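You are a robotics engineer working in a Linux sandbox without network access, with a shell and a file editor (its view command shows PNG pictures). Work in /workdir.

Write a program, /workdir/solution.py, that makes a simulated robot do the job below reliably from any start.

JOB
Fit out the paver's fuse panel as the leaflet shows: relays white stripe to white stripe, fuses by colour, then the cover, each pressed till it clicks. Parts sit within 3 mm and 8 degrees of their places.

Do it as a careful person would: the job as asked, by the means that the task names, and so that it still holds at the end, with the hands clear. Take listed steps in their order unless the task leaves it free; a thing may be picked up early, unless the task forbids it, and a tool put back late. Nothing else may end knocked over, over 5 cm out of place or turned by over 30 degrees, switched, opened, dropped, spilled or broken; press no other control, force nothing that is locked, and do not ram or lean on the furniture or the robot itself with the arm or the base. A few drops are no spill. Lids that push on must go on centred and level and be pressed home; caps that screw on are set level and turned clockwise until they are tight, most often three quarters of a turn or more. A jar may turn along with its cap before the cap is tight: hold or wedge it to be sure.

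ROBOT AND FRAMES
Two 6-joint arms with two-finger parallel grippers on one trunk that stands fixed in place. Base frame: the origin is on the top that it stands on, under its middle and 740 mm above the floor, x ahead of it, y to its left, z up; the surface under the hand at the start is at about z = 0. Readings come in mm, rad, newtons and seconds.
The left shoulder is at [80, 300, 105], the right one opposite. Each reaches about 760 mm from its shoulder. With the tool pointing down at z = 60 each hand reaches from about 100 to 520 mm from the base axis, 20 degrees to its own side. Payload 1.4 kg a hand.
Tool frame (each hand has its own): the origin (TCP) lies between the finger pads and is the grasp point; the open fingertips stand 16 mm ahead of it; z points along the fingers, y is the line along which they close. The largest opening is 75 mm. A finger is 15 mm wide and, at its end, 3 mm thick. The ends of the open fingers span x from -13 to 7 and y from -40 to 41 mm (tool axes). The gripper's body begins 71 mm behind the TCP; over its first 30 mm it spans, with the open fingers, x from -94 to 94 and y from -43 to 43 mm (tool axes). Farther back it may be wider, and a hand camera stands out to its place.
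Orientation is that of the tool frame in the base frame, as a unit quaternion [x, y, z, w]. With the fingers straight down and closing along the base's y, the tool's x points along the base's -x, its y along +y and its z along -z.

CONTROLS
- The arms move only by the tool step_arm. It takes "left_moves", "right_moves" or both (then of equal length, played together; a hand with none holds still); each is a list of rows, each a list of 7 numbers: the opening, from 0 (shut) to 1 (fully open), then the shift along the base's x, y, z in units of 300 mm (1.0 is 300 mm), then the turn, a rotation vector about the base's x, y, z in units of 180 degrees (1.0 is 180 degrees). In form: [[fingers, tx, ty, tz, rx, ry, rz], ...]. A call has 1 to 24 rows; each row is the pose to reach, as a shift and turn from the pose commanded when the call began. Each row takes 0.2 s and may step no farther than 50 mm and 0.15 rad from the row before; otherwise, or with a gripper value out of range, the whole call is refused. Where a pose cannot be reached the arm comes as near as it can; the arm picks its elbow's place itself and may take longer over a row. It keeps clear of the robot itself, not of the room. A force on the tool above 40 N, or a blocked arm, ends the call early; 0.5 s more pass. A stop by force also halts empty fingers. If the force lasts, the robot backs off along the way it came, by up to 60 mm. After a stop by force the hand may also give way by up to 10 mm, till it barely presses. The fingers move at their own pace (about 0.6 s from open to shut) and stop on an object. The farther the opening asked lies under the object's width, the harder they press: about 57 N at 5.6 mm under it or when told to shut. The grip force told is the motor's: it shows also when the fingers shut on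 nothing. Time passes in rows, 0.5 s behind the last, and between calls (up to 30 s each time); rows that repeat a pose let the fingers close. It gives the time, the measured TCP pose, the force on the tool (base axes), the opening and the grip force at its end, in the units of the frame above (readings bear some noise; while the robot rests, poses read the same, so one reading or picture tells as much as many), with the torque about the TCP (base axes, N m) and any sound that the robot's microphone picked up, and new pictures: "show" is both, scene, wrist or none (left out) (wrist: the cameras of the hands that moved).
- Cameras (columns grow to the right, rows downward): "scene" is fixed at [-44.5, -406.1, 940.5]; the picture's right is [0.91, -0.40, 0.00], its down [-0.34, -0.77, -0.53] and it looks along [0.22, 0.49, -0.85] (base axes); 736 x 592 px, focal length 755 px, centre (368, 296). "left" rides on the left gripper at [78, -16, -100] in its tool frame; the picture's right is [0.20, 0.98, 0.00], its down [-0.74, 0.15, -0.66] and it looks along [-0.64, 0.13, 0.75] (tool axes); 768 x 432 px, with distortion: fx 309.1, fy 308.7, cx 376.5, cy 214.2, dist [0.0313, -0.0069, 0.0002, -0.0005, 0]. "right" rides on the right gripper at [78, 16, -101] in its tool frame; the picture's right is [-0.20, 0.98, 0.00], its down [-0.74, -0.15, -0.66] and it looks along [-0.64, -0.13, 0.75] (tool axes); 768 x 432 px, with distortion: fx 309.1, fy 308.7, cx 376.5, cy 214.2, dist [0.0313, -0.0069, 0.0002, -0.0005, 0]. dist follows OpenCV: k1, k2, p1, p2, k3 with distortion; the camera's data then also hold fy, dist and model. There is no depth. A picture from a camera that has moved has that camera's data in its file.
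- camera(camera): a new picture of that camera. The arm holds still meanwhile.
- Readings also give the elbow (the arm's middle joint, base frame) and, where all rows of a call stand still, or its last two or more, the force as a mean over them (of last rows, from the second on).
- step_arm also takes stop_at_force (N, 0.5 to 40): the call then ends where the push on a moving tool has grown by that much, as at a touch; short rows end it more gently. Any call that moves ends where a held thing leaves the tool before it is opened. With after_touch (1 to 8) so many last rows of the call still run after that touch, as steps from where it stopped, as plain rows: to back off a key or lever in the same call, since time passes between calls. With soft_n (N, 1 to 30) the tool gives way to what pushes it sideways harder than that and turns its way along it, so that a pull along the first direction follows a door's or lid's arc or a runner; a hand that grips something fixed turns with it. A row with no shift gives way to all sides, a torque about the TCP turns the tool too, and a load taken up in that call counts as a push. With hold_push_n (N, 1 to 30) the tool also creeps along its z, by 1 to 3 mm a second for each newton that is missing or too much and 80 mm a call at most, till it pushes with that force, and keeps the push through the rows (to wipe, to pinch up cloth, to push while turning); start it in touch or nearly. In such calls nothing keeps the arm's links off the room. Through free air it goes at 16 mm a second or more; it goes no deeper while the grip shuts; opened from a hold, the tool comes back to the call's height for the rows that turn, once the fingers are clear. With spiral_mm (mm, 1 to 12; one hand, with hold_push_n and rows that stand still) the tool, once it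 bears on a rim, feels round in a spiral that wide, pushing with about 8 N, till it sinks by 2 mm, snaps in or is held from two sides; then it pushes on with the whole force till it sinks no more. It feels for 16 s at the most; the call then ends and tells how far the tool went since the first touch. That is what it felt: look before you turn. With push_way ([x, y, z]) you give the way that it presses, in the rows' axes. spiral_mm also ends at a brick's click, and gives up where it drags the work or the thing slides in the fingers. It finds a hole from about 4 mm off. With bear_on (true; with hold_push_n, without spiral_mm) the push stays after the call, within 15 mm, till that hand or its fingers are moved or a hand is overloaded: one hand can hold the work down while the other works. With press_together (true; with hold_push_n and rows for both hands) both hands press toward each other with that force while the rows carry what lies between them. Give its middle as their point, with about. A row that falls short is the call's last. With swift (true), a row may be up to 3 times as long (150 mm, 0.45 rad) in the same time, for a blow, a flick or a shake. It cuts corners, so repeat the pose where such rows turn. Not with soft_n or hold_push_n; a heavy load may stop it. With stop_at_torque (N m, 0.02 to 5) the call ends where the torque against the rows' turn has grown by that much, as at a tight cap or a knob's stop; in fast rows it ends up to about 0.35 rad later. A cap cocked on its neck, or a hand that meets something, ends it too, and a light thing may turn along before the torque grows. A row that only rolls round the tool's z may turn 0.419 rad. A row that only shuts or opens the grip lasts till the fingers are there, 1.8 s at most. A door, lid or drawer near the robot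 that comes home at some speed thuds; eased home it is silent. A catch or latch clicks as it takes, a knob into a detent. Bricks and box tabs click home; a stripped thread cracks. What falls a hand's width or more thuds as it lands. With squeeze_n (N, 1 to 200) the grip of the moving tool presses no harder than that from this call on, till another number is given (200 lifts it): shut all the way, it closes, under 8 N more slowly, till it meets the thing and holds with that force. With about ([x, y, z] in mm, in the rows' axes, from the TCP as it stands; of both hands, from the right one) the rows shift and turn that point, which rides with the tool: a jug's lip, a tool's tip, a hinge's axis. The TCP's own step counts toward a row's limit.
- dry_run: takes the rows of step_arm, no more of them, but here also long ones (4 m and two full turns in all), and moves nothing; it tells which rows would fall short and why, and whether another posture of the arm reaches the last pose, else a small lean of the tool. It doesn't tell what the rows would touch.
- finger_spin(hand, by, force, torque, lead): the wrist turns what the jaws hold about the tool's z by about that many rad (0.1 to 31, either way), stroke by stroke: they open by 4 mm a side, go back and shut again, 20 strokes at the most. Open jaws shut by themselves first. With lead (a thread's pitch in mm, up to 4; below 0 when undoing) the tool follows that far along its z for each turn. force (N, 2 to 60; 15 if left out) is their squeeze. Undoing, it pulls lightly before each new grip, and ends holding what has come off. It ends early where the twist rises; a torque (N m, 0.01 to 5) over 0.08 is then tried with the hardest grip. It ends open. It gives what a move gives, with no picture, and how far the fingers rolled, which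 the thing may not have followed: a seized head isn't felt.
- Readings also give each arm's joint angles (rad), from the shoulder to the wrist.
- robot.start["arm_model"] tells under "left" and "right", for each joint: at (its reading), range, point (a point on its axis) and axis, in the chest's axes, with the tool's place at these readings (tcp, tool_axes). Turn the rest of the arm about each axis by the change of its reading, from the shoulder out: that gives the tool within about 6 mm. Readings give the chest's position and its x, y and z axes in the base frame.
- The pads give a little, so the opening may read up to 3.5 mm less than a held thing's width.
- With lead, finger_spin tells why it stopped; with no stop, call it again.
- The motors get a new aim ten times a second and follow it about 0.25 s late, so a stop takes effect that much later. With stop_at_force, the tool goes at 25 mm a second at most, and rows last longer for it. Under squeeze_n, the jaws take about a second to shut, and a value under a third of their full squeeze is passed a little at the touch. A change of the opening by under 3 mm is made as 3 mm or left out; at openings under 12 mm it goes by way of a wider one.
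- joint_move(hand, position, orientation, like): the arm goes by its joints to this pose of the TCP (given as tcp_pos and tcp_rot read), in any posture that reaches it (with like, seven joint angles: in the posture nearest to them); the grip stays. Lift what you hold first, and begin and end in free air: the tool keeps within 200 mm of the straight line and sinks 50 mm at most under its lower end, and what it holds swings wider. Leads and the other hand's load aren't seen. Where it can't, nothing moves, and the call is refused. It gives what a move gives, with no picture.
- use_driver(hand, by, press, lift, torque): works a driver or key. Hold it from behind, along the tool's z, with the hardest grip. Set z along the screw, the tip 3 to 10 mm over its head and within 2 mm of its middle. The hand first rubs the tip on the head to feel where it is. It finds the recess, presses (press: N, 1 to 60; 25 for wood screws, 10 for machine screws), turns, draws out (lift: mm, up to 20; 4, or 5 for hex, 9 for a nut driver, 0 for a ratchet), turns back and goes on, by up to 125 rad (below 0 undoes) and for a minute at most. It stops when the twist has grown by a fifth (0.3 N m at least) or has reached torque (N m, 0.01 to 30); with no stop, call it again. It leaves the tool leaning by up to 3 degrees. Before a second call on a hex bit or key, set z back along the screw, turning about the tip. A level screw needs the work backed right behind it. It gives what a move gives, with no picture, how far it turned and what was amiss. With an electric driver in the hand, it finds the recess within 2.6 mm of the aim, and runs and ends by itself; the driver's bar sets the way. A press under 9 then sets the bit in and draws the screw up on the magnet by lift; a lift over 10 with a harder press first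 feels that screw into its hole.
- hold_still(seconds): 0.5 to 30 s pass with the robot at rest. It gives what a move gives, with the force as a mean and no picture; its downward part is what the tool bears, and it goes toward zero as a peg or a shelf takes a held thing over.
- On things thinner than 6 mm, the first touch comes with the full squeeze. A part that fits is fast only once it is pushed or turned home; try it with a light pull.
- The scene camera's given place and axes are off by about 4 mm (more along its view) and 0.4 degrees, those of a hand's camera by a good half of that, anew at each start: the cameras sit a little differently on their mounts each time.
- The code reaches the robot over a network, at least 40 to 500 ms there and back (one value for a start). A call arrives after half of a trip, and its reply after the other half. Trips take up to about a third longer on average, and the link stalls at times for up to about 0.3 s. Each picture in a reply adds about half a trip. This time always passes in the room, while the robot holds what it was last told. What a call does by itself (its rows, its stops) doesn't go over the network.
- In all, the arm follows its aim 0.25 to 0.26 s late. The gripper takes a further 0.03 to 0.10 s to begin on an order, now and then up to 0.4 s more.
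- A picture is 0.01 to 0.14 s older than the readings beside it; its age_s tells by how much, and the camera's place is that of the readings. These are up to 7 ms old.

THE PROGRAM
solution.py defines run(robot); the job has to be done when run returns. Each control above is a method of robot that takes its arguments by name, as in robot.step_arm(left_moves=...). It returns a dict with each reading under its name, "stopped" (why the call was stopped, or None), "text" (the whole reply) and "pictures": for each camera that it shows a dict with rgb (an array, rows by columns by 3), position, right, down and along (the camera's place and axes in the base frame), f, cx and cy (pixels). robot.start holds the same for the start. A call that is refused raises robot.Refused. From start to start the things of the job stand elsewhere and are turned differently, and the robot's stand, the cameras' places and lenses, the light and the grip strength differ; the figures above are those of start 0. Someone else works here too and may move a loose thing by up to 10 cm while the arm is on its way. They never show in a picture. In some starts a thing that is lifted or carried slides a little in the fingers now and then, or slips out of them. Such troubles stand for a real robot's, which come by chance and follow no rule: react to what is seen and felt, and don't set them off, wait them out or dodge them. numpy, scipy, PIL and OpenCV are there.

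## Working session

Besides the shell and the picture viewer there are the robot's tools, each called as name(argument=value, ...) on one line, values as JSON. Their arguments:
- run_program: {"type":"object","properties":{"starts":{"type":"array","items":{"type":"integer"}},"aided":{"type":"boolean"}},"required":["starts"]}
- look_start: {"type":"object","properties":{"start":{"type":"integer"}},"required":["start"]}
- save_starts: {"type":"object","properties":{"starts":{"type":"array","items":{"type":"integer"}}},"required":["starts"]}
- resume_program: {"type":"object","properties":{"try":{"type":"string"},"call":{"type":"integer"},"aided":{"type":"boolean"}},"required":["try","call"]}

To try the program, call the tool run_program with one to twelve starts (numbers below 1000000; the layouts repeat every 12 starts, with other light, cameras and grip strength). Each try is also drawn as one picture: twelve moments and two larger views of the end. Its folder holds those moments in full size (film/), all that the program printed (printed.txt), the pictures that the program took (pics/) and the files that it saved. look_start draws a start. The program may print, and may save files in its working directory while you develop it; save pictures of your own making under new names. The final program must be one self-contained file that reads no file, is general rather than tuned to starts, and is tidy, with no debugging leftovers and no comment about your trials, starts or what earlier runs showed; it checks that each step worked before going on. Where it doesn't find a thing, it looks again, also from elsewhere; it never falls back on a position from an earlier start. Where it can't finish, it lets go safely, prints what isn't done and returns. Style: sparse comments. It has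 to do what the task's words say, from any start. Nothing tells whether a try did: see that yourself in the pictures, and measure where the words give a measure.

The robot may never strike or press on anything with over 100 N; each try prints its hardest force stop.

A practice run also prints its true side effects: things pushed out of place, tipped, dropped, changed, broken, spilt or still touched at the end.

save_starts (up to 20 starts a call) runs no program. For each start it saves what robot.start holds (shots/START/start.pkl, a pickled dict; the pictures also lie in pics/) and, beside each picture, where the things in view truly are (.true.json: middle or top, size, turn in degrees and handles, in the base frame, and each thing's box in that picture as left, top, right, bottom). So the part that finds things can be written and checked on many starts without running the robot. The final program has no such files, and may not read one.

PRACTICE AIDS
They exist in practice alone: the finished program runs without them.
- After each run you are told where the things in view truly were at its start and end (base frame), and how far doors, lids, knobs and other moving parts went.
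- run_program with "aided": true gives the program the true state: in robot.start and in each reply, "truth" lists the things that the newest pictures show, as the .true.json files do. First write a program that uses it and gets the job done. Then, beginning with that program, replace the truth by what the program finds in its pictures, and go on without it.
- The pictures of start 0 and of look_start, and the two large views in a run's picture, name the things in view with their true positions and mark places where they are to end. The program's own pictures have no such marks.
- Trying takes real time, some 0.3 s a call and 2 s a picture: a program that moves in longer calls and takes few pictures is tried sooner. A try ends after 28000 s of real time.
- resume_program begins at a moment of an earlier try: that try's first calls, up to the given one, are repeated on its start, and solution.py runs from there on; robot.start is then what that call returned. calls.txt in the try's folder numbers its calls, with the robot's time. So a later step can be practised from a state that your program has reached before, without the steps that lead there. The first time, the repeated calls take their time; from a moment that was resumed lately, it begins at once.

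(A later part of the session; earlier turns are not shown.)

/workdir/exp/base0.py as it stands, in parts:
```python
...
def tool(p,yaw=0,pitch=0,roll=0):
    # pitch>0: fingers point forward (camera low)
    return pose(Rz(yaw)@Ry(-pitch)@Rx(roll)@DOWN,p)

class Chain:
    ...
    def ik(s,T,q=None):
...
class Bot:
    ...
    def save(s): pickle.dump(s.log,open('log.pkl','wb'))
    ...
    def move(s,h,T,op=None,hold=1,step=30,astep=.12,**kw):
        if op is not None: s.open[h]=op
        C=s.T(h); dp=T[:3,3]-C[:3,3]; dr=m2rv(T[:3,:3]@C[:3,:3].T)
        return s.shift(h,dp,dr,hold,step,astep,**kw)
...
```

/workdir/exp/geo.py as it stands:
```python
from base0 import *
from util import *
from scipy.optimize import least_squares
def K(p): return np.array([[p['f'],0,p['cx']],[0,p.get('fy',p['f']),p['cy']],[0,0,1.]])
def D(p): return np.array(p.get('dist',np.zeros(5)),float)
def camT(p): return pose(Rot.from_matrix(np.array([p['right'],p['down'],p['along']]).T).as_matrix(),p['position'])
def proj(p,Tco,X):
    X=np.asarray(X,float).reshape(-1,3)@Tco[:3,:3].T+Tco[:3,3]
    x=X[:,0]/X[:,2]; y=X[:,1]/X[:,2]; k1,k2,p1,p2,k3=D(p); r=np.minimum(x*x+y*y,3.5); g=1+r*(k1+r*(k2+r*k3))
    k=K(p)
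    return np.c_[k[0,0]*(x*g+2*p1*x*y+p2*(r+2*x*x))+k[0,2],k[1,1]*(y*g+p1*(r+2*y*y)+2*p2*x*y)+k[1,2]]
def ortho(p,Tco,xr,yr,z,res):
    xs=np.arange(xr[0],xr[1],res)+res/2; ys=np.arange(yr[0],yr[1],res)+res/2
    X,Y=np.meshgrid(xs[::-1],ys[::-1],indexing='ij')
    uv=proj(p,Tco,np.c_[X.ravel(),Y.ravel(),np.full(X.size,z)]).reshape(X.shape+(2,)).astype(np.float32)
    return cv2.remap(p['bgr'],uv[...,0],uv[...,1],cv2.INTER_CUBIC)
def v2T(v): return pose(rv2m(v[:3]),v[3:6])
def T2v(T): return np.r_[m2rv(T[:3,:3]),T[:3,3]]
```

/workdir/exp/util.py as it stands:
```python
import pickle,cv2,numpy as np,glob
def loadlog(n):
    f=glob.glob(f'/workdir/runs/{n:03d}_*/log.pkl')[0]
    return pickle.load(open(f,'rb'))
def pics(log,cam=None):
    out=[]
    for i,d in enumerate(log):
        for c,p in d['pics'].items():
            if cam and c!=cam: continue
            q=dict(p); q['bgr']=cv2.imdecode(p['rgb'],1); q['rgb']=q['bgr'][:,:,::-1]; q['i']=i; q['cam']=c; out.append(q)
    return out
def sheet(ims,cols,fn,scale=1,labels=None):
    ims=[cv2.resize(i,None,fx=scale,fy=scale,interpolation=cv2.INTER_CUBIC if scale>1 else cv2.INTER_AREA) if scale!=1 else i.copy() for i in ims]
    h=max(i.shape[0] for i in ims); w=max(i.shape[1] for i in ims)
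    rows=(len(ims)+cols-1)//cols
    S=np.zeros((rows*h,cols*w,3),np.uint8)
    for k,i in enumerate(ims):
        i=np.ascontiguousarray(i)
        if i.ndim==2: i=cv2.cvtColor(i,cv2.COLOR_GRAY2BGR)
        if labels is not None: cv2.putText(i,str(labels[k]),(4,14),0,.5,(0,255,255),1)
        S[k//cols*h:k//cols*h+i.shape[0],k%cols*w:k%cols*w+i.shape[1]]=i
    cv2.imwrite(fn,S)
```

View /workdir/v/a.png

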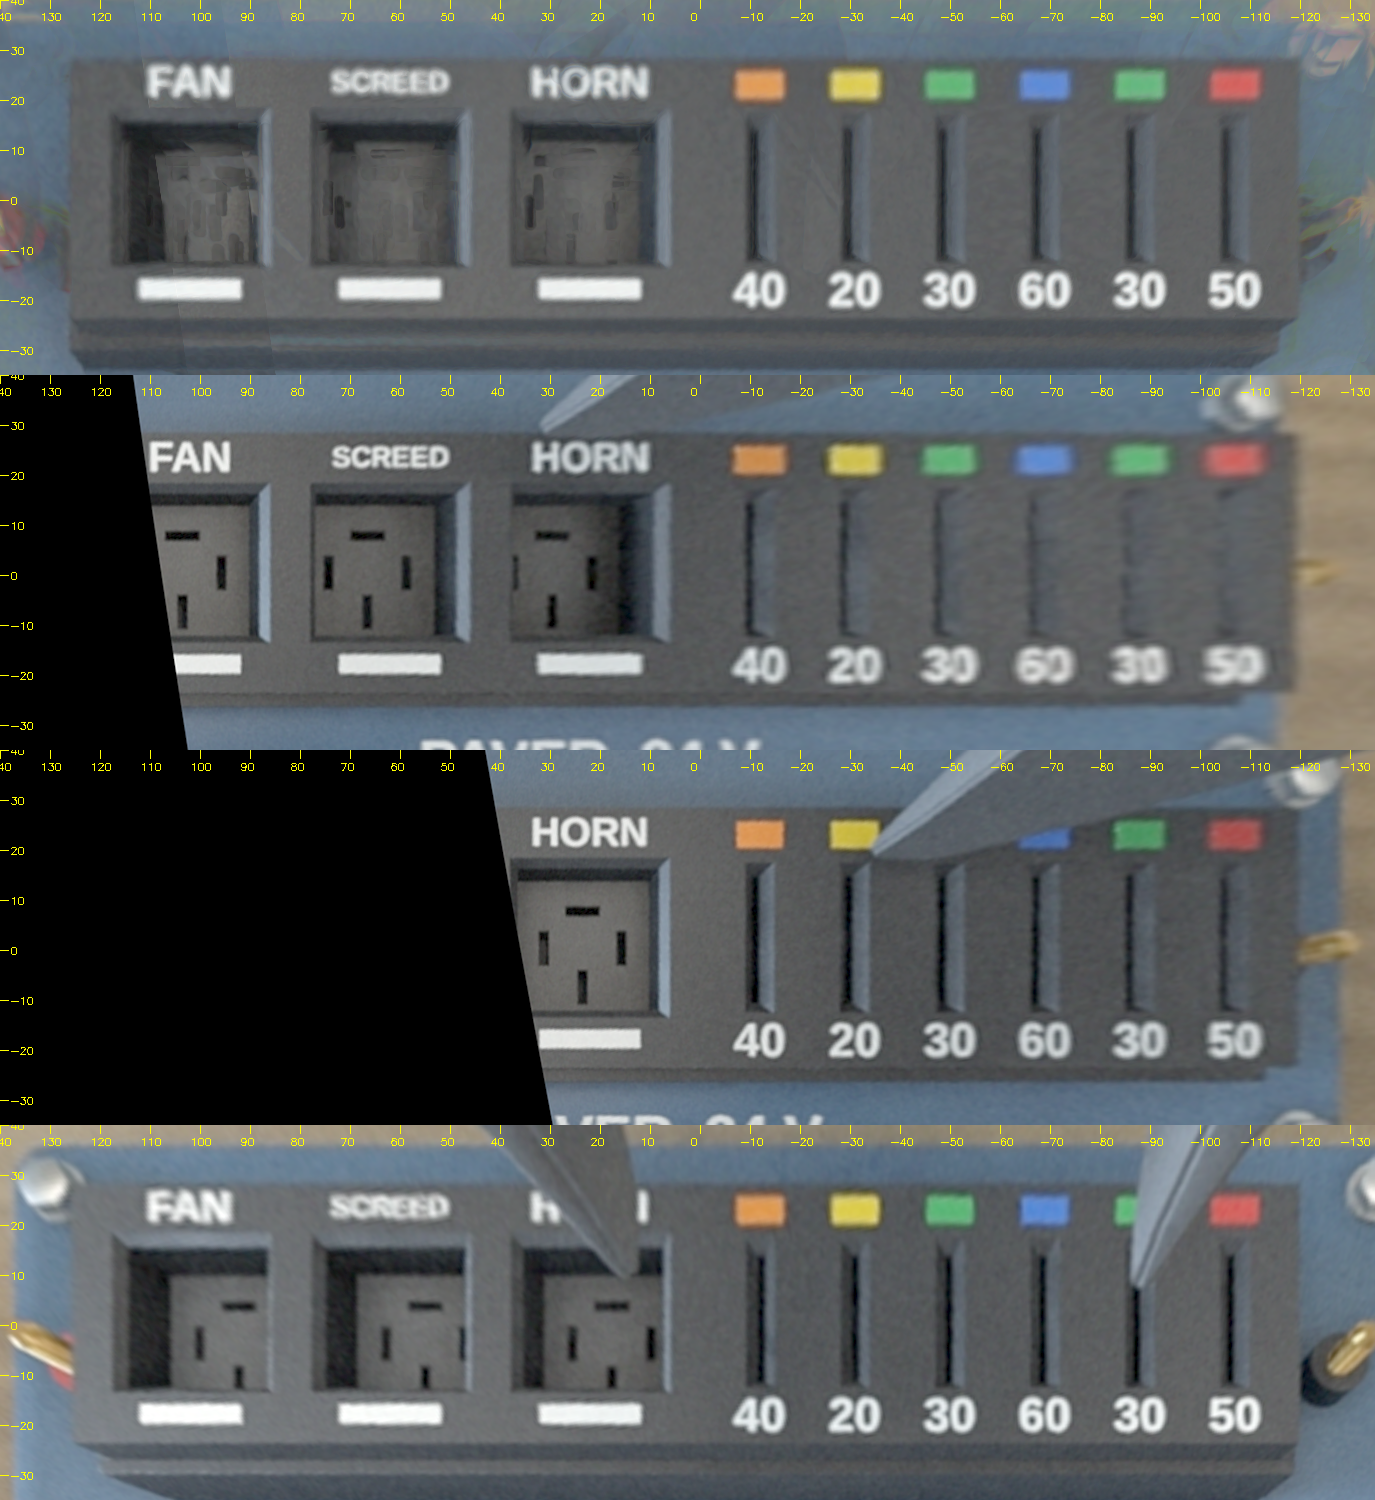

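```bash
cd /workdir
python3 - <<'EOF'
import sys; sys.path.insert(0,'exp')
from base0 import *
np.set_printoptions(precision=2,suppress=True)
d=pickle.load(open('shots/0/start.pkl','rb'))
c=Chain(d['arm_model']['left'],np.array([0,0,105.]))
for z in (20,60,100,140,180,220):
    s=''
    for r in (90,120,160,200,260,320,380,440,480,520,560,600):
        best=None
        for pt in range(-45,60,3):
            q=c.ik(tool((60+r,300,z),0,pt))
            if q is not None: best=pt;break
        s+=f' {r}:{best}'
    print(z,s)
EOF
```

```text
20  90:-45 120:-45 160:-45 200:-45 260:-33 320:-24 380:-15 440:-3 480:6 520:15 560:24 600:33
60  90:-45 120:-45 160:-42 200:-36 260:-27 320:-18 380:-9 440:0 480:9 520:18 560:27 600:36
100  90:-33 120:-30 160:-27 200:-24 260:-18 320:-12 380:-3 440:6 480:12 520:21 560:30 600:39
140  90:0 120:-9 160:-12 200:-12 260:-9 320:-3 380:3 440:12 480:18 520:27 560:36 600:42
180  90:18 120:9 160:3 200:3 260:3 320:6 380:9 440:18 480:24 520:33 560:39 600:48
220  90:33 120:24 160:18 200:12 260:12 320:15 380:18 440:24 480:30 520:39 560:45 600:54
```

```bash
cd /workdir; cat > exp/e2.py <<'EOF'
def run(robot):
    b=Bot(robot)
    try:
        for h,sg in (('left',1),('right',-1)):
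            for r,az,z,pt in ((250,0,170,3),(200,25,170,3),(200,-40,170,3),(200,-80,170,3),(330,-55,170,6),(200,0,170,3)):
                a=az*sg
                T=tool((60+r*np.cos(np.radians(a)),300*sg+r*np.sin(np.radians(a)),z),a,pt)
                b.move(h,T,op=0,hold=2,show='wrist' if (r,az)!=(200,0) and r!=250 else 'none')
    finally:
        b.save()
EOF
cat exp/base0.py exp/e2.py > solution.py
```

```text
(no output)
```

run_program(starts=[12,13,14,15,16,17,18,19,20,21,22,23], aided=true)

```text
start 12: the program ran to its end; ended at 31 s after 12 calls; force stops 0; side effects: none; picture: runs/004_start12/film.png
truly, at the start (base frame, mm): orange fuse middle [333.0, -101.0, 4.0], turned 75.0 degrees; yellow fuse middle [88.0, 98.0, 4.0], turned 103.0 degrees; green fuse middle [171.0, 84.0, 4.0], turned 107.0 degrees; blue fuse middle [198.0, -138.0, 22.0], turned 61.0 degrees; green fuse middle [81.0, 10.0, 4.0], turned -13.0 degrees; red fuse middle [124.0, -186.0, 4.0], turned 117.0 degrees; grey relay middle [232.0, 326.0, 14.0], turned -12.0 degrees; brown relay middle [219.0, 159.0, 14.0], turned 79.0 degrees; grey relay middle [135.0, 174.0, 14.0], turned 84.0 degrees; fuse panel cover middle [240.0, 436.0, 18.0], turned 8.0 degrees; terminals box middle [665.0, -330.0, 30.0], turned -95.0 degrees; fuse panel leaflet middle [534.0, -21.0, 133.0], turned -96.0 degrees; contact cleaner can middle [665.0, 650.0, 99.0], turned -70.0 degrees
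truly, at the end (base frame, mm): orange fuse middle [333.0, -101.0, 4.0], turned 75.0 degrees; yellow fuse middle [88.0, 98.0, 4.0], turned 103.0 degrees; green fuse middle [171.0, 84.0, 4.0], turned 107.0 degrees; blue fuse middle [198.0, -138.0, 22.0], turned 61.0 degrees; green fuse middle [81.0, 10.0, 4.0], turned -13.0 degrees; red fuse middle [124.0, -186.0, 4.0], turned 117.0 degrees; grey relay middle [232.0, 326.0, 14.0], turned -12.0 degrees; brown relay middle [219.0, 159.0, 14.0], turned 79.0 degrees; grey relay middle [135.0, 174.0, 14.0], turned 84.0 degrees; fuse panel cover middle [240.0, 436.0, 18.0], turned 8.0 degrees; fuse panel leaflet middle [534.0, -21.0, 133.0], turned -96.0 degrees

start 13: the program ran to its end; ended at 33 s after 12 calls; force stops 0; side effects: none; picture: runs/004_start13/film.png
truly, at the start (base frame, mm): orange fuse middle [383.0, -180.0, 4.0], turned -166.0 degrees; yellow fuse middle [142.0, -49.0, 4.0], turned -50.0 degrees; green fuse middle [256.0, -83.0, 4.0], turned -177.0 degrees; blue fuse middle [314.0, -337.0, 4.0], turned -130.0 degrees; green fuse middle [147.0, -157.0, 4.0], turned 161.0 degrees; red fuse middle [176.0, -267.0, 4.0], turned 89.0 degrees; grey relay middle [183.0, 190.0, 14.0], turned -57.0 degrees; brown relay middle [77.0, 54.0, 14.0], turned 61.0 degrees; grey relay middle [187.0, 57.0, 14.0], turned -147.0 degrees; fuse panel cover middle [387.0, 391.0, 18.0], turned 58.0 degrees; terminals box middle [665.0, -430.0, 30.0], turned -95.0 degrees; fuse panel leaflet middle [578.0, 20.0, 133.0], turned -84.0 degrees; contact cleaner can middle [665.0, 550.0, 99.0], turned -70.0 degrees
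truly, at the end (base frame, mm): orange fuse middle [383.0, -180.0, 4.0], turned -166.0 degrees; yellow fuse middle [142.0, -49.0, 4.0], turned -50.0 degrees; green fuse middle [256.0, -83.0, 4.0], turned -177.0 degrees; blue fuse middle [314.0, -337.0, 4.0], turned -130.0 degrees; green fuse middle [147.0, -157.0, 4.0], turned 161.0 degrees; red fuse middle [176.0, -267.0, 4.0], turned 89.0 degrees; brown relay middle [77.0, 54.0, 14.0], turned 61.0 degrees; grey relay middle [187.0, 57.0, 14.0], turned -147.0 degrees; fuse panel cover middle [387.0, 391.0, 18.0], turned 58.0 degrees; fuse panel leaflet middle [578.0, 20.0, 133.0], turned -84.0 degrees; terminals box middle [665.0, -430.0, 30.0], turned -95.0 degrees

start 14: the program ran to its end; ended at 28 s after 12 calls; force stops 0; side effects: none; picture: runs/004_start14/film.png
truly, at the start (base frame, mm): orange fuse middle [215.0, -106.0, 22.0], turned -90.0 degrees; yellow fuse middle [255.0, -65.0, 4.0], turned -101.0 degrees; green fuse middle [103.0, -62.0, 4.0], turned 96.0 degrees; blue fuse middle [27.0, -175.0, 4.0], turned 49.0 degrees; green fuse middle [303.0, -222.0, 4.0], turned 35.0 degrees; red fuse middle [143.0, -172.0, 4.0], turned -84.0 degrees; grey relay middle [176.0, 208.0, 14.0], turned -14.0 degrees; brown relay middle [141.0, -8.0, 14.0], turned -2.0 degrees; grey relay middle [237.0, 142.0, 14.0], turned -165.0 degrees; fuse panel cover middle [393.0, 310.0, 18.0], turned -28.0 degrees; fuse panel leaflet middle [535.0, -32.0, 133.0], turned -110.0 degrees; contact cleaner can middle [665.0, 550.0, 99.0], turned -70.0 degrees; terminals box middle [665.0, -430.0, 30.0], turned -95.0 degrees
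truly, at the end (base frame, mm): orange fuse middle [215.0, -106.0, 22.0], turned -90.0 degrees; yellow fuse middle [255.0, -65.0, 4.0], turned -101.0 degrees; green fuse middle [103.0, -62.0, 4.0], turned 96.0 degrees; blue fuse middle [27.0, -175.0, 4.0], turned 49.0 degrees; green fuse middle [303.0, -222.0, 4.0], turned 35.0 degrees; red fuse middle [143.0, -172.0, 4.0], turned -84.0 degrees; grey relay middle [176.0, 208.0, 14.0], turned -14.0 degrees; brown relay middle [141.0, -8.0, 14.0], turned -2.0 degrees; grey relay middle [237.0, 142.0, 14.0], turned -165.0 degrees; fuse panel cover middle [393.0, 310.0, 18.0], turned -28.0 degrees; fuse panel leaflet middle [535.0, -32.0, 133.0], turned -110.0 degrees; terminals box middle [665.0, -430.0, 30.0], turned -95.0 degrees

start 15: the program ran to its end; ended at 28 s after 12 calls; force stops 0; side effects: none; picture: runs/004_start15/film.png
truly, at the start (base frame, mm): orange fuse middle [134.0, 233.0, 4.0], turned 19.0 degrees; yellow fuse middle [211.0, 270.0, 4.0], turned -102.0 degrees; green fuse middle [272.0, 122.0, 4.0], turned 47.0 degrees; blue fuse middle [87.0, 165.0, 4.0], turned -175.0 degrees; green fuse middle [216.0, 25.0, 4.0], turned -143.0 degrees; red fuse middle [296.0, -35.0, 4.0], turned -105.0 degrees; grey relay middle [346.0, 442.0, 14.0], turned 118.0 degrees; brown relay middle [294.0, 322.0, 14.0], turned 5.0 degrees; grey relay middle [416.0, 317.0, 14.0], turned 38.0 degrees; fuse panel cover middle [631.0, 313.0, 18.0], turned -46.0 degrees; terminals box middle [308.0, -421.0, 30.0], turned -140.0 degrees; fuse panel leaflet middle [571.0, -21.0, 133.0], turned -134.0 degrees
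truly, at the end (base frame, mm): orange fuse middle [134.0, 233.0, 4.0], turned 19.0 degrees; yellow fuse middle [211.0, 270.0, 4.0], turned -102.0 degrees; green fuse middle [272.0, 122.0, 4.0], turned 47.0 degrees; blue fuse middle [87.0, 165.0, 4.0], turned -175.0 degrees; green fuse middle [216.0, 25.0, 4.0], turned -143.0 degrees; red fuse middle [296.0, -35.0, 4.0], turned -105.0 degrees; brown relay middle [294.0, 322.0, 14.0], turned 5.0 degrees; grey relay middle [416.0, 317.0, 14.0], turned 38.0 degrees; fuse panel cover middle [631.0, 313.0, 18.0], turned -46.0 degrees; terminals box middle [308.0, -421.0, 30.0], turned -140.0 degrees; fuse panel leaflet middle [571.0, -21.0, 133.0], turned -134.0 degrees

start 16: the program ran to its end; ended at 30 s after 12 calls; force stops 0; side effects: none; picture: runs/004_start16/film.png
truly, at the start (base frame, mm): orange fuse middle [170.0, -19.0, 4.0], turned -77.0 degrees; yellow fuse middle [61.0, 83.0, 4.0], turned -84.0 degrees; green fuse middle [215.0, 32.0, 22.0], turned -90.0 degrees; blue fuse middle [159.0, -196.0, 4.0], turned 32.0 degrees; green fuse middle [83.0, -48.0, 4.0], turned -91.0 degrees; red fuse middle [282.0, -145.0, 4.0], turned -112.0 degrees; grey relay middle [214.0, 290.0, 14.0], turned -161.0 degrees; brown relay middle [114.0, 197.0, 14.0], turned -143.0 degrees; grey relay middle [159.0, 115.0, 14.0], turned 58.0 degrees; fuse panel cover middle [287.0, 442.0, 18.0], turned -155.0 degrees; fuse panel leaflet middle [548.0, 59.0, 133.0], turned -77.0 degrees; terminals box middle [665.0, -330.0, 30.0], turned -95.0 degrees; contact cleaner can middle [665.0, 650.0, 99.0], turned -70.0 degrees
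truly, at the end (base frame, mm): orange fuse middle [170.0, -19.0, 4.0], turned -77.0 degrees; green fuse middle [215.0, 32.0, 22.0], turned -90.0 degrees; blue fuse middle [159.0, -196.0, 4.0], turned 32.0 degrees; green fuse middle [83.0, -48.0, 4.0], turned -91.0 degrees; red fuse middle [282.0, -145.0, 4.0], turned -112.0 degrees; grey relay middle [214.0, 290.0, 14.0], turned -161.0 degrees; fuse panel cover middle [287.0, 442.0, 18.0], turned -155.0 degrees; fuse panel leaflet middle [548.0, 59.0, 133.0], turned -77.0 degrees; terminals box middle [665.0, -330.0, 30.0], turned -95.0 degrees

start 17: the program ran to its end; ended at 29 s after 12 calls; force stops 0; side effects: none; picture: runs/004_start17/film.png
truly, at the start (base frame, mm): orange fuse middle [271.0, -392.0, 4.0], turned -41.0 degrees; yellow fuse middle [324.0, -338.0, 4.0], turned -103.0 degrees; green fuse middle [387.0, -363.0, 4.0], turned 179.0 degrees; blue fuse middle [570.0, -290.0, 4.0], turned 74.0 degrees; green fuse middle [443.0, -458.0, 4.0], turned 29.0 degrees; red fuse middle [541.0, -355.0, 4.0], turned 41.0 degrees; grey relay middle [172.0, -49.0, 14.0], turned 13.0 degrees; brown relay middle [331.0, -226.0, 14.0], turned 128.0 degrees; grey relay middle [214.0, -178.0, 14.0], turned -76.0 degrees; fuse panel cover middle [293.0, 143.0, 18.0], turned -28.0 degrees; contact cleaner can middle [293.0, 435.0, 99.0], turned -25.0 degrees; fuse panel leaflet middle [605.0, -63.0, 133.0], turned -49.0 degrees
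truly, at the end (base frame, mm): orange fuse middle [271.0, -392.0, 4.0], turned -41.0 degrees; yellow fuse middle [324.0, -338.0, 4.0], turned -103.0 degrees; green fuse middle [387.0, -363.0, 4.0], turned 179.0 degrees; blue fuse middle [570.0, -290.0, 4.0], turned 74.0 degrees; green fuse middle [443.0, -458.0, 4.0], turned 29.0 degrees; red fuse middle [541.0, -355.0, 4.0], turned 41.0 degrees; grey relay middle [172.0, -49.0, 14.0], turned 13.0 degrees; brown relay middle [331.0, -226.0, 14.0], turned 128.0 degrees; grey relay middle [214.0, -178.0, 14.0], turned -76.0 degrees; fuse panel cover middle [293.0, 143.0, 18.0], turned -28.0 degrees; fuse panel leaflet middle [605.0, -63.0, 133.0], turned -49.0 degrees

start 18: the program ran to its end; ended at 30 s after 12 calls; force stops 0; side effects: none; picture: runs/004_start18/film.png
truly, at the start (base frame, mm): orange fuse middle [73.0, 59.0, 4.0], turned -47.0 degrees; yellow fuse middle [256.0, 62.0, 4.0], turned -106.0 degrees; green fuse middle [148.0, 70.0, 4.0], turned -165.0 degrees; blue fuse middle [202.0, -172.0, 5.0], turned -102.0 degrees; green fuse middle [66.0, -49.0, 4.0], turned 80.0 degrees; red fuse middle [120.0, -40.0, 4.0], turned 110.0 degrees; grey relay middle [218.0, 220.0, 14.0], turned 169.0 degrees; brown relay middle [170.0, 149.0, 14.0], turned -24.0 degrees; grey relay middle [150.0, 223.0, 14.0], turned 61.0 degrees; fuse panel cover middle [393.0, 443.0, 18.0], turned 14.0 degrees; fuse panel leaflet middle [524.0, 55.0, 133.0], turned -94.0 degrees; terminals box middle [665.0, -330.0, 30.0], turned -95.0 degrees; contact cleaner can middle [665.0, 650.0, 99.0], turned -70.0 degrees
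truly, at the end (base frame, mm): orange fuse middle [73.0, 59.0, 4.0], turned -47.0 degrees; yellow fuse middle [256.0, 62.0, 4.0], turned -106.0 degrees; green fuse middle [148.0, 70.0, 4.0], turned -165.0 degrees; blue fuse middle [202.0, -172.0, 5.0], turned -102.0 degrees; green fuse middle [66.0, -49.0, 4.0], turned 80.0 degrees; red fuse middle [120.0, -40.0, 4.0], turned 110.0 degrees; grey relay middle [218.0, 220.0, 14.0], turned 169.0 degrees; brown relay middle [170.0, 149.0, 14.0], turned -24.0 degrees; grey relay middle [150.0, 223.0, 14.0], turned 61.0 degrees; fuse panel cover middle [393.0, 443.0, 18.0], turned 14.0 degrees; fuse panel leaflet middle [524.0, 55.0, 133.0], turned -94.0 degrees

start 19: the program ran to its end; ended at 33 s after 12 calls; force stops 0; side effects: none; picture: runs/004_start19/film.png
truly, at the start (base frame, mm): orange fuse middle [336.0, -168.0, 4.0], turned -81.0 degrees; yellow fuse middle [261.0, -44.0, 8.0], turned 156.0 degrees; green fuse middle [97.0, 3.0, 4.0], turned 55.0 degrees; blue fuse middle [222.0, -275.0, 5.0], turned -80.0 degrees; green fuse middle [138.0, -109.0, 4.0], turned -12.0 degrees; red fuse middle [287.0, -222.0, 4.0], turned 173.0 degrees; grey relay middle [151.0, 182.0, 14.0], turned -132.0 degrees; brown relay middle [133.0, 80.0, 14.0], turned 147.0 degrees; grey relay middle [214.0, 141.0, 14.0], turned 139.0 degrees; fuse panel cover middle [322.0, 383.0, 18.0], turned -50.0 degrees; fuse panel leaflet middle [551.0, 57.0, 133.0], turned -91.0 degrees; terminals box middle [665.0, -430.0, 30.0], turned -95.0 degrees; contact cleaner can middle [665.0, 550.0, 99.0], turned -70.0 degrees
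truly, at the end (base frame, mm): orange fuse middle [336.0, -168.0, 4.0], turned -81.0 degrees; yellow fuse middle [261.0, -44.0, 8.0], turned 156.0 degrees; green fuse middle [97.0, 3.0, 4.0], turned 55.0 degrees; blue fuse middle [222.0, -275.0, 5.0], turned -80.0 degrees; green fuse middle [138.0, -109.0, 4.0], turned -12.0 degrees; red fuse middle [287.0, -222.0, 4.0], turned 173.0 degrees; grey relay middle [151.0, 182.0, 14.0], turned -132.0 degrees; brown relay middle [133.0, 80.0, 14.0], turned 147.0 degrees; grey relay middle [214.0, 141.0, 14.0], turned 139.0 degrees; fuse panel cover middle [322.0, 383.0, 18.0], turned -50.0 degrees; fuse panel leaflet middle [551.0, 57.0, 133.0], turned -91.0 degrees; terminals box middle [665.0, -430.0, 30.0], turned -95.0 degrees

start 20: the program ran to its end; ended at 30 s after 12 calls; force stops 0; side effects: none; picture: runs/004_start20/film.png
truly, at the start (base frame, mm): orange fuse middle [145.0, -91.0, 4.0], turned 70.0 degrees; yellow fuse middle [149.0, 60.0, 4.0], turned -170.0 degrees; green fuse middle [261.0, -51.0, 9.0], turned 136.0 degrees; blue fuse middle [317.0, -184.0, 4.0], turned -155.0 degrees; green fuse middle [258.0, -115.0, 4.0], turned -172.0 degrees; red fuse middle [133.0, -171.0, 4.0], turned 46.0 degrees; grey relay middle [232.0, 192.0, 14.0], turned -99.0 degrees; brown relay middle [215.0, 104.0, 14.0], turned -92.0 degrees; grey relay middle [150.0, 207.0, 14.0], turned 37.0 degrees; fuse panel cover middle [241.0, 354.0, 18.0], turned 143.0 degrees; fuse panel leaflet middle [541.0, 17.0, 133.0], turned -93.0 degrees; terminals box middle [665.0, -430.0, 30.0], turned -95.0 degrees; contact cleaner can middle [665.0, 550.0, 99.0], turned -70.0 degrees
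truly, at the end (base frame, mm): orange fuse middle [145.0, -91.0, 4.0], turned 70.0 degrees; yellow fuse middle [149.0, 60.0, 4.0], turned -170.0 degrees; green fuse middle [261.0, -51.0, 9.0], turned 136.0 degrees; blue fuse middle [317.0, -184.0, 4.0], turned -155.0 degrees; green fuse middle [258.0, -115.0, 4.0], turned -172.0 degrees; red fuse middle [133.0, -171.0, 4.0], turned 46.0 degrees; grey relay middle [232.0, 192.0, 14.0], turned -99.0 degrees; brown relay middle [215.0, 104.0, 14.0], turned -92.0 degrees; grey relay middle [150.0, 207.0, 14.0], turned 37.0 degrees; fuse panel cover middle [241.0, 354.0, 18.0], turned 143.0 degrees; fuse panel leaflet middle [541.0, 17.0, 133.0], turned -93.0 degrees

start 21: the program ran to its end; ended at 28 s after 12 calls; force stops 0; side effects: none; picture: runs/004_start21/film.png
truly, at the start (base frame, mm): orange fuse middle [258.0, -118.0, 10.0], turned 94.0 degrees; yellow fuse middle [130.0, -11.0, 4.0], turned -96.0 degrees; green fuse middle [68.0, -72.0, 4.0], turned -78.0 degrees; blue fuse middle [244.0, -361.0, 4.0], turned -54.0 degrees; green fuse middle [83.0, -107.0, 4.0], turned 48.0 degrees; red fuse middle [325.0, -270.0, 4.0], turned 43.0 degrees; grey relay middle [267.0, 222.0, 14.0], turned -76.0 degrees; brown relay middle [223.0, 53.0, 14.0], turned 148.0 degrees; grey relay middle [222.0, 156.0, 14.0], turned 133.0 degrees; fuse panel cover middle [455.0, 311.0, 18.0], turned 87.0 degrees; fuse panel leaflet middle [526.0, -85.0, 133.0], turned -87.0 degrees; terminals box middle [665.0, -480.0, 30.0], turned -95.0 degrees; contact cleaner can middle [665.0, 500.0, 99.0], turned -70.0 degrees
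truly, at the end (base frame, mm): orange fuse middle [258.0, -118.0, 10.0], turned 94.0 degrees; yellow fuse middle [130.0, -11.0, 4.0], turned -96.0 degrees; green fuse middle [68.0, -72.0, 4.0], turned -78.0 degrees; blue fuse middle [244.0, -361.0, 4.0], turned -54.0 degrees; green fuse middle [83.0, -107.0, 4.0], turned 48.0 degrees; red fuse middle [325.0, -270.0, 4.0], turned 43.0 degrees; grey relay middle [267.0, 222.0, 14.0], turned -76.0 degrees; brown relay middle [223.0, 53.0, 14.0], turned 148.0 degrees; grey relay middle [222.0, 156.0, 14.0], turned 133.0 degrees; fuse panel cover middle [455.0, 311.0, 18.0], turned 87.0 degrees; fuse panel leaflet middle [526.0, -85.0, 133.0], turned -87.0 degrees; contact cleaner can middle [665.0, 500.0, 99.0], turned -70.0 degrees

start 22: the program ran to its end; ended at 28 s after 12 calls; force stops 0; side effects: none; picture: runs/004_start22/film.png
truly, at the start (base frame, mm): orange fuse middle [114.0, -182.0, 4.0], turned 173.0 degrees; yellow fuse middle [254.0, -164.0, 4.0], turned -180.0 degrees; green fuse middle [158.0, -60.0, 4.0], turned -25.0 degrees; blue fuse middle [223.0, -404.0, 4.0], turned -156.0 degrees; green fuse middle [24.0, -154.0, 4.0], turned -149.0 degrees; red fuse middle [302.0, -275.0, 4.0], turned -166.0 degrees; grey relay middle [81.0, -45.0, 14.0], turned 126.0 degrees; brown relay middle [220.0, -38.0, 14.0], turned -125.0 degrees; grey relay middle [229.0, 28.0, 14.0], turned -33.0 degrees; fuse panel cover middle [399.0, 270.0, 18.0], turned 176.0 degrees; fuse panel leaflet middle [562.0, -131.0, 133.0], turned -96.0 degrees; contact cleaner can middle [665.0, 450.0, 99.0], turned -70.0 degrees; terminals box middle [665.0, -530.0, 30.0], turned -95.0 degrees
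truly, at the end (base frame, mm): orange fuse middle [114.0, -182.0, 4.0], turned 173.0 degrees; yellow fuse middle [254.0, -164.0, 4.0], turned -180.0 degrees; green fuse middle [158.0, -60.0, 4.0], turned -25.0 degrees; blue fuse middle [223.0, -404.0, 4.0], turned -156.0 degrees; green fuse middle [24.0, -154.0, 4.0], turned -149.0 degrees; red fuse middle [302.0, -275.0, 4.0], turned -166.0 degrees; grey relay middle [81.0, -45.0, 14.0], turned 126.0 degrees; brown relay middle [220.0, -38.0, 14.0], turned -125.0 degrees; grey relay middle [229.0, 28.0, 14.0], turned -33.0 degrees; fuse panel cover middle [399.0, 270.0, 18.0], turned 176.0 degrees; fuse panel leaflet middle [562.0, -131.0, 133.0], turned -96.0 degrees

start 23: the program ran to its end; ended at 32 s after 12 calls; force stops 0; side effects: none; picture: runs/004_start23/film.png
truly, at the start (base frame, mm): orange fuse middle [291.0, -277.0, 4.0], turned 110.0 degrees; yellow fuse middle [102.0, -147.0, 4.0], turned 165.0 degrees; green fuse middle [215.0, -168.0, 22.0], turned -90.0 degrees; blue fuse middle [325.0, -387.0, 4.0], turned -156.0 degrees; green fuse middle [143.0, -248.0, 4.0], turned 26.0 degrees; red fuse middle [130.0, -372.0, 4.0], turned -137.0 degrees; grey relay middle [106.0, 80.0, 14.0], turned -121.0 degrees; brown relay middle [219.0, -22.0, 14.0], turned 114.0 degrees; grey relay middle [114.0, -55.0, 14.0], turned -52.0 degrees; fuse panel cover middle [259.0, 236.0, 18.0], turned 177.0 degrees; fuse panel leaflet middle [524.0, -165.0, 133.0], turned -100.0 degrees; contact cleaner can middle [665.0, 450.0, 99.0], turned -70.0 degrees; terminals box middle [665.0, -530.0, 30.0], turned -95.0 degrees
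truly, at the end (base frame, mm): orange fuse middle [291.0, -277.0, 4.0], turned 110.0 degrees; yellow fuse middle [102.0, -147.0, 4.0], turned 165.0 degrees; green fuse middle [215.0, -168.0, 22.0], turned -90.0 degrees; blue fuse middle [325.0, -387.0, 4.0], turned -156.0 degrees; green fuse middle [143.0, -248.0, 4.0], turned 26.0 degrees; red fuse middle [130.0, -372.0, 4.0], turned -137.0 degrees; grey relay middle [106.0, 80.0, 14.0], turned -121.0 degrees; brown relay middle [219.0, -22.0, 14.0], turned 114.0 degrees; grey relay middle [114.0, -55.0, 14.0], turned -52.0 degrees; fuse panel cover middle [259.0, 236.0, 18.0], turned 177.0 degrees; fuse panel leaflet middle [524.0, -165.0, 133.0], turned -100.0 degrees; contact cleaner can middle [665.0, 450.0, 99.0], turned -70.0 degrees
```

```bash
ls /workdir/runs
```

```text
002_start2
003_start0
004_start12
004_start13
004_start14
004_start15
004_start16
004_start17
004_start18
004_start19
004_start20
004_start21
004_start22
004_start23
```

```bash
cd /workdir; python3 - <<'EOF'
import re
s=open('exp/util.py').read()
s=s.replace("""def loadlog(n):
    f=glob.glob(f'/workdir/runs/{n:03d}_*/log.pkl')[0]""","""def loadlog(n,start='*'):
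    f=glob.glob(f'/workdir/runs/{n:03d}_start{start}/log.pkl')[0]""")
open('exp/util.py','w').write(s)
import sys; sys.path.insert(0,'exp')
from util import *
ims=[];lab=[]
for s in range(12,24):
    log=loadlog(4,s); P=pics(log)[3:]
    for k in (2,6): ims.append(P[k]['bgr'][:330]); lab.append(f'{s}.{k}')
sheet(ims,4,'v/a.png',scale=.52,labels=lab)
print(log[3]['truth'][:2] if isinstance(log[3]['truth'],list) else log[3]['truth'])
EOF
```

```text
[{'name': 'orange fuse', 'centre': [291.0, -277.0, 4.0], 'size': [9.0, 29.0, 34.0], 'yaw': 110.0, 'tilt': 89, 'foot_top_z': [-1.0, 9.0]}, {'name': 'yellow fuse', 'centre': [102.0, -147.0, 4.0], 'size': [9.0, 29.0, 34.0], 'yaw': 165.0, 'tilt': 89, 'foot_top_z': [-1.0, 9.0]}]
```

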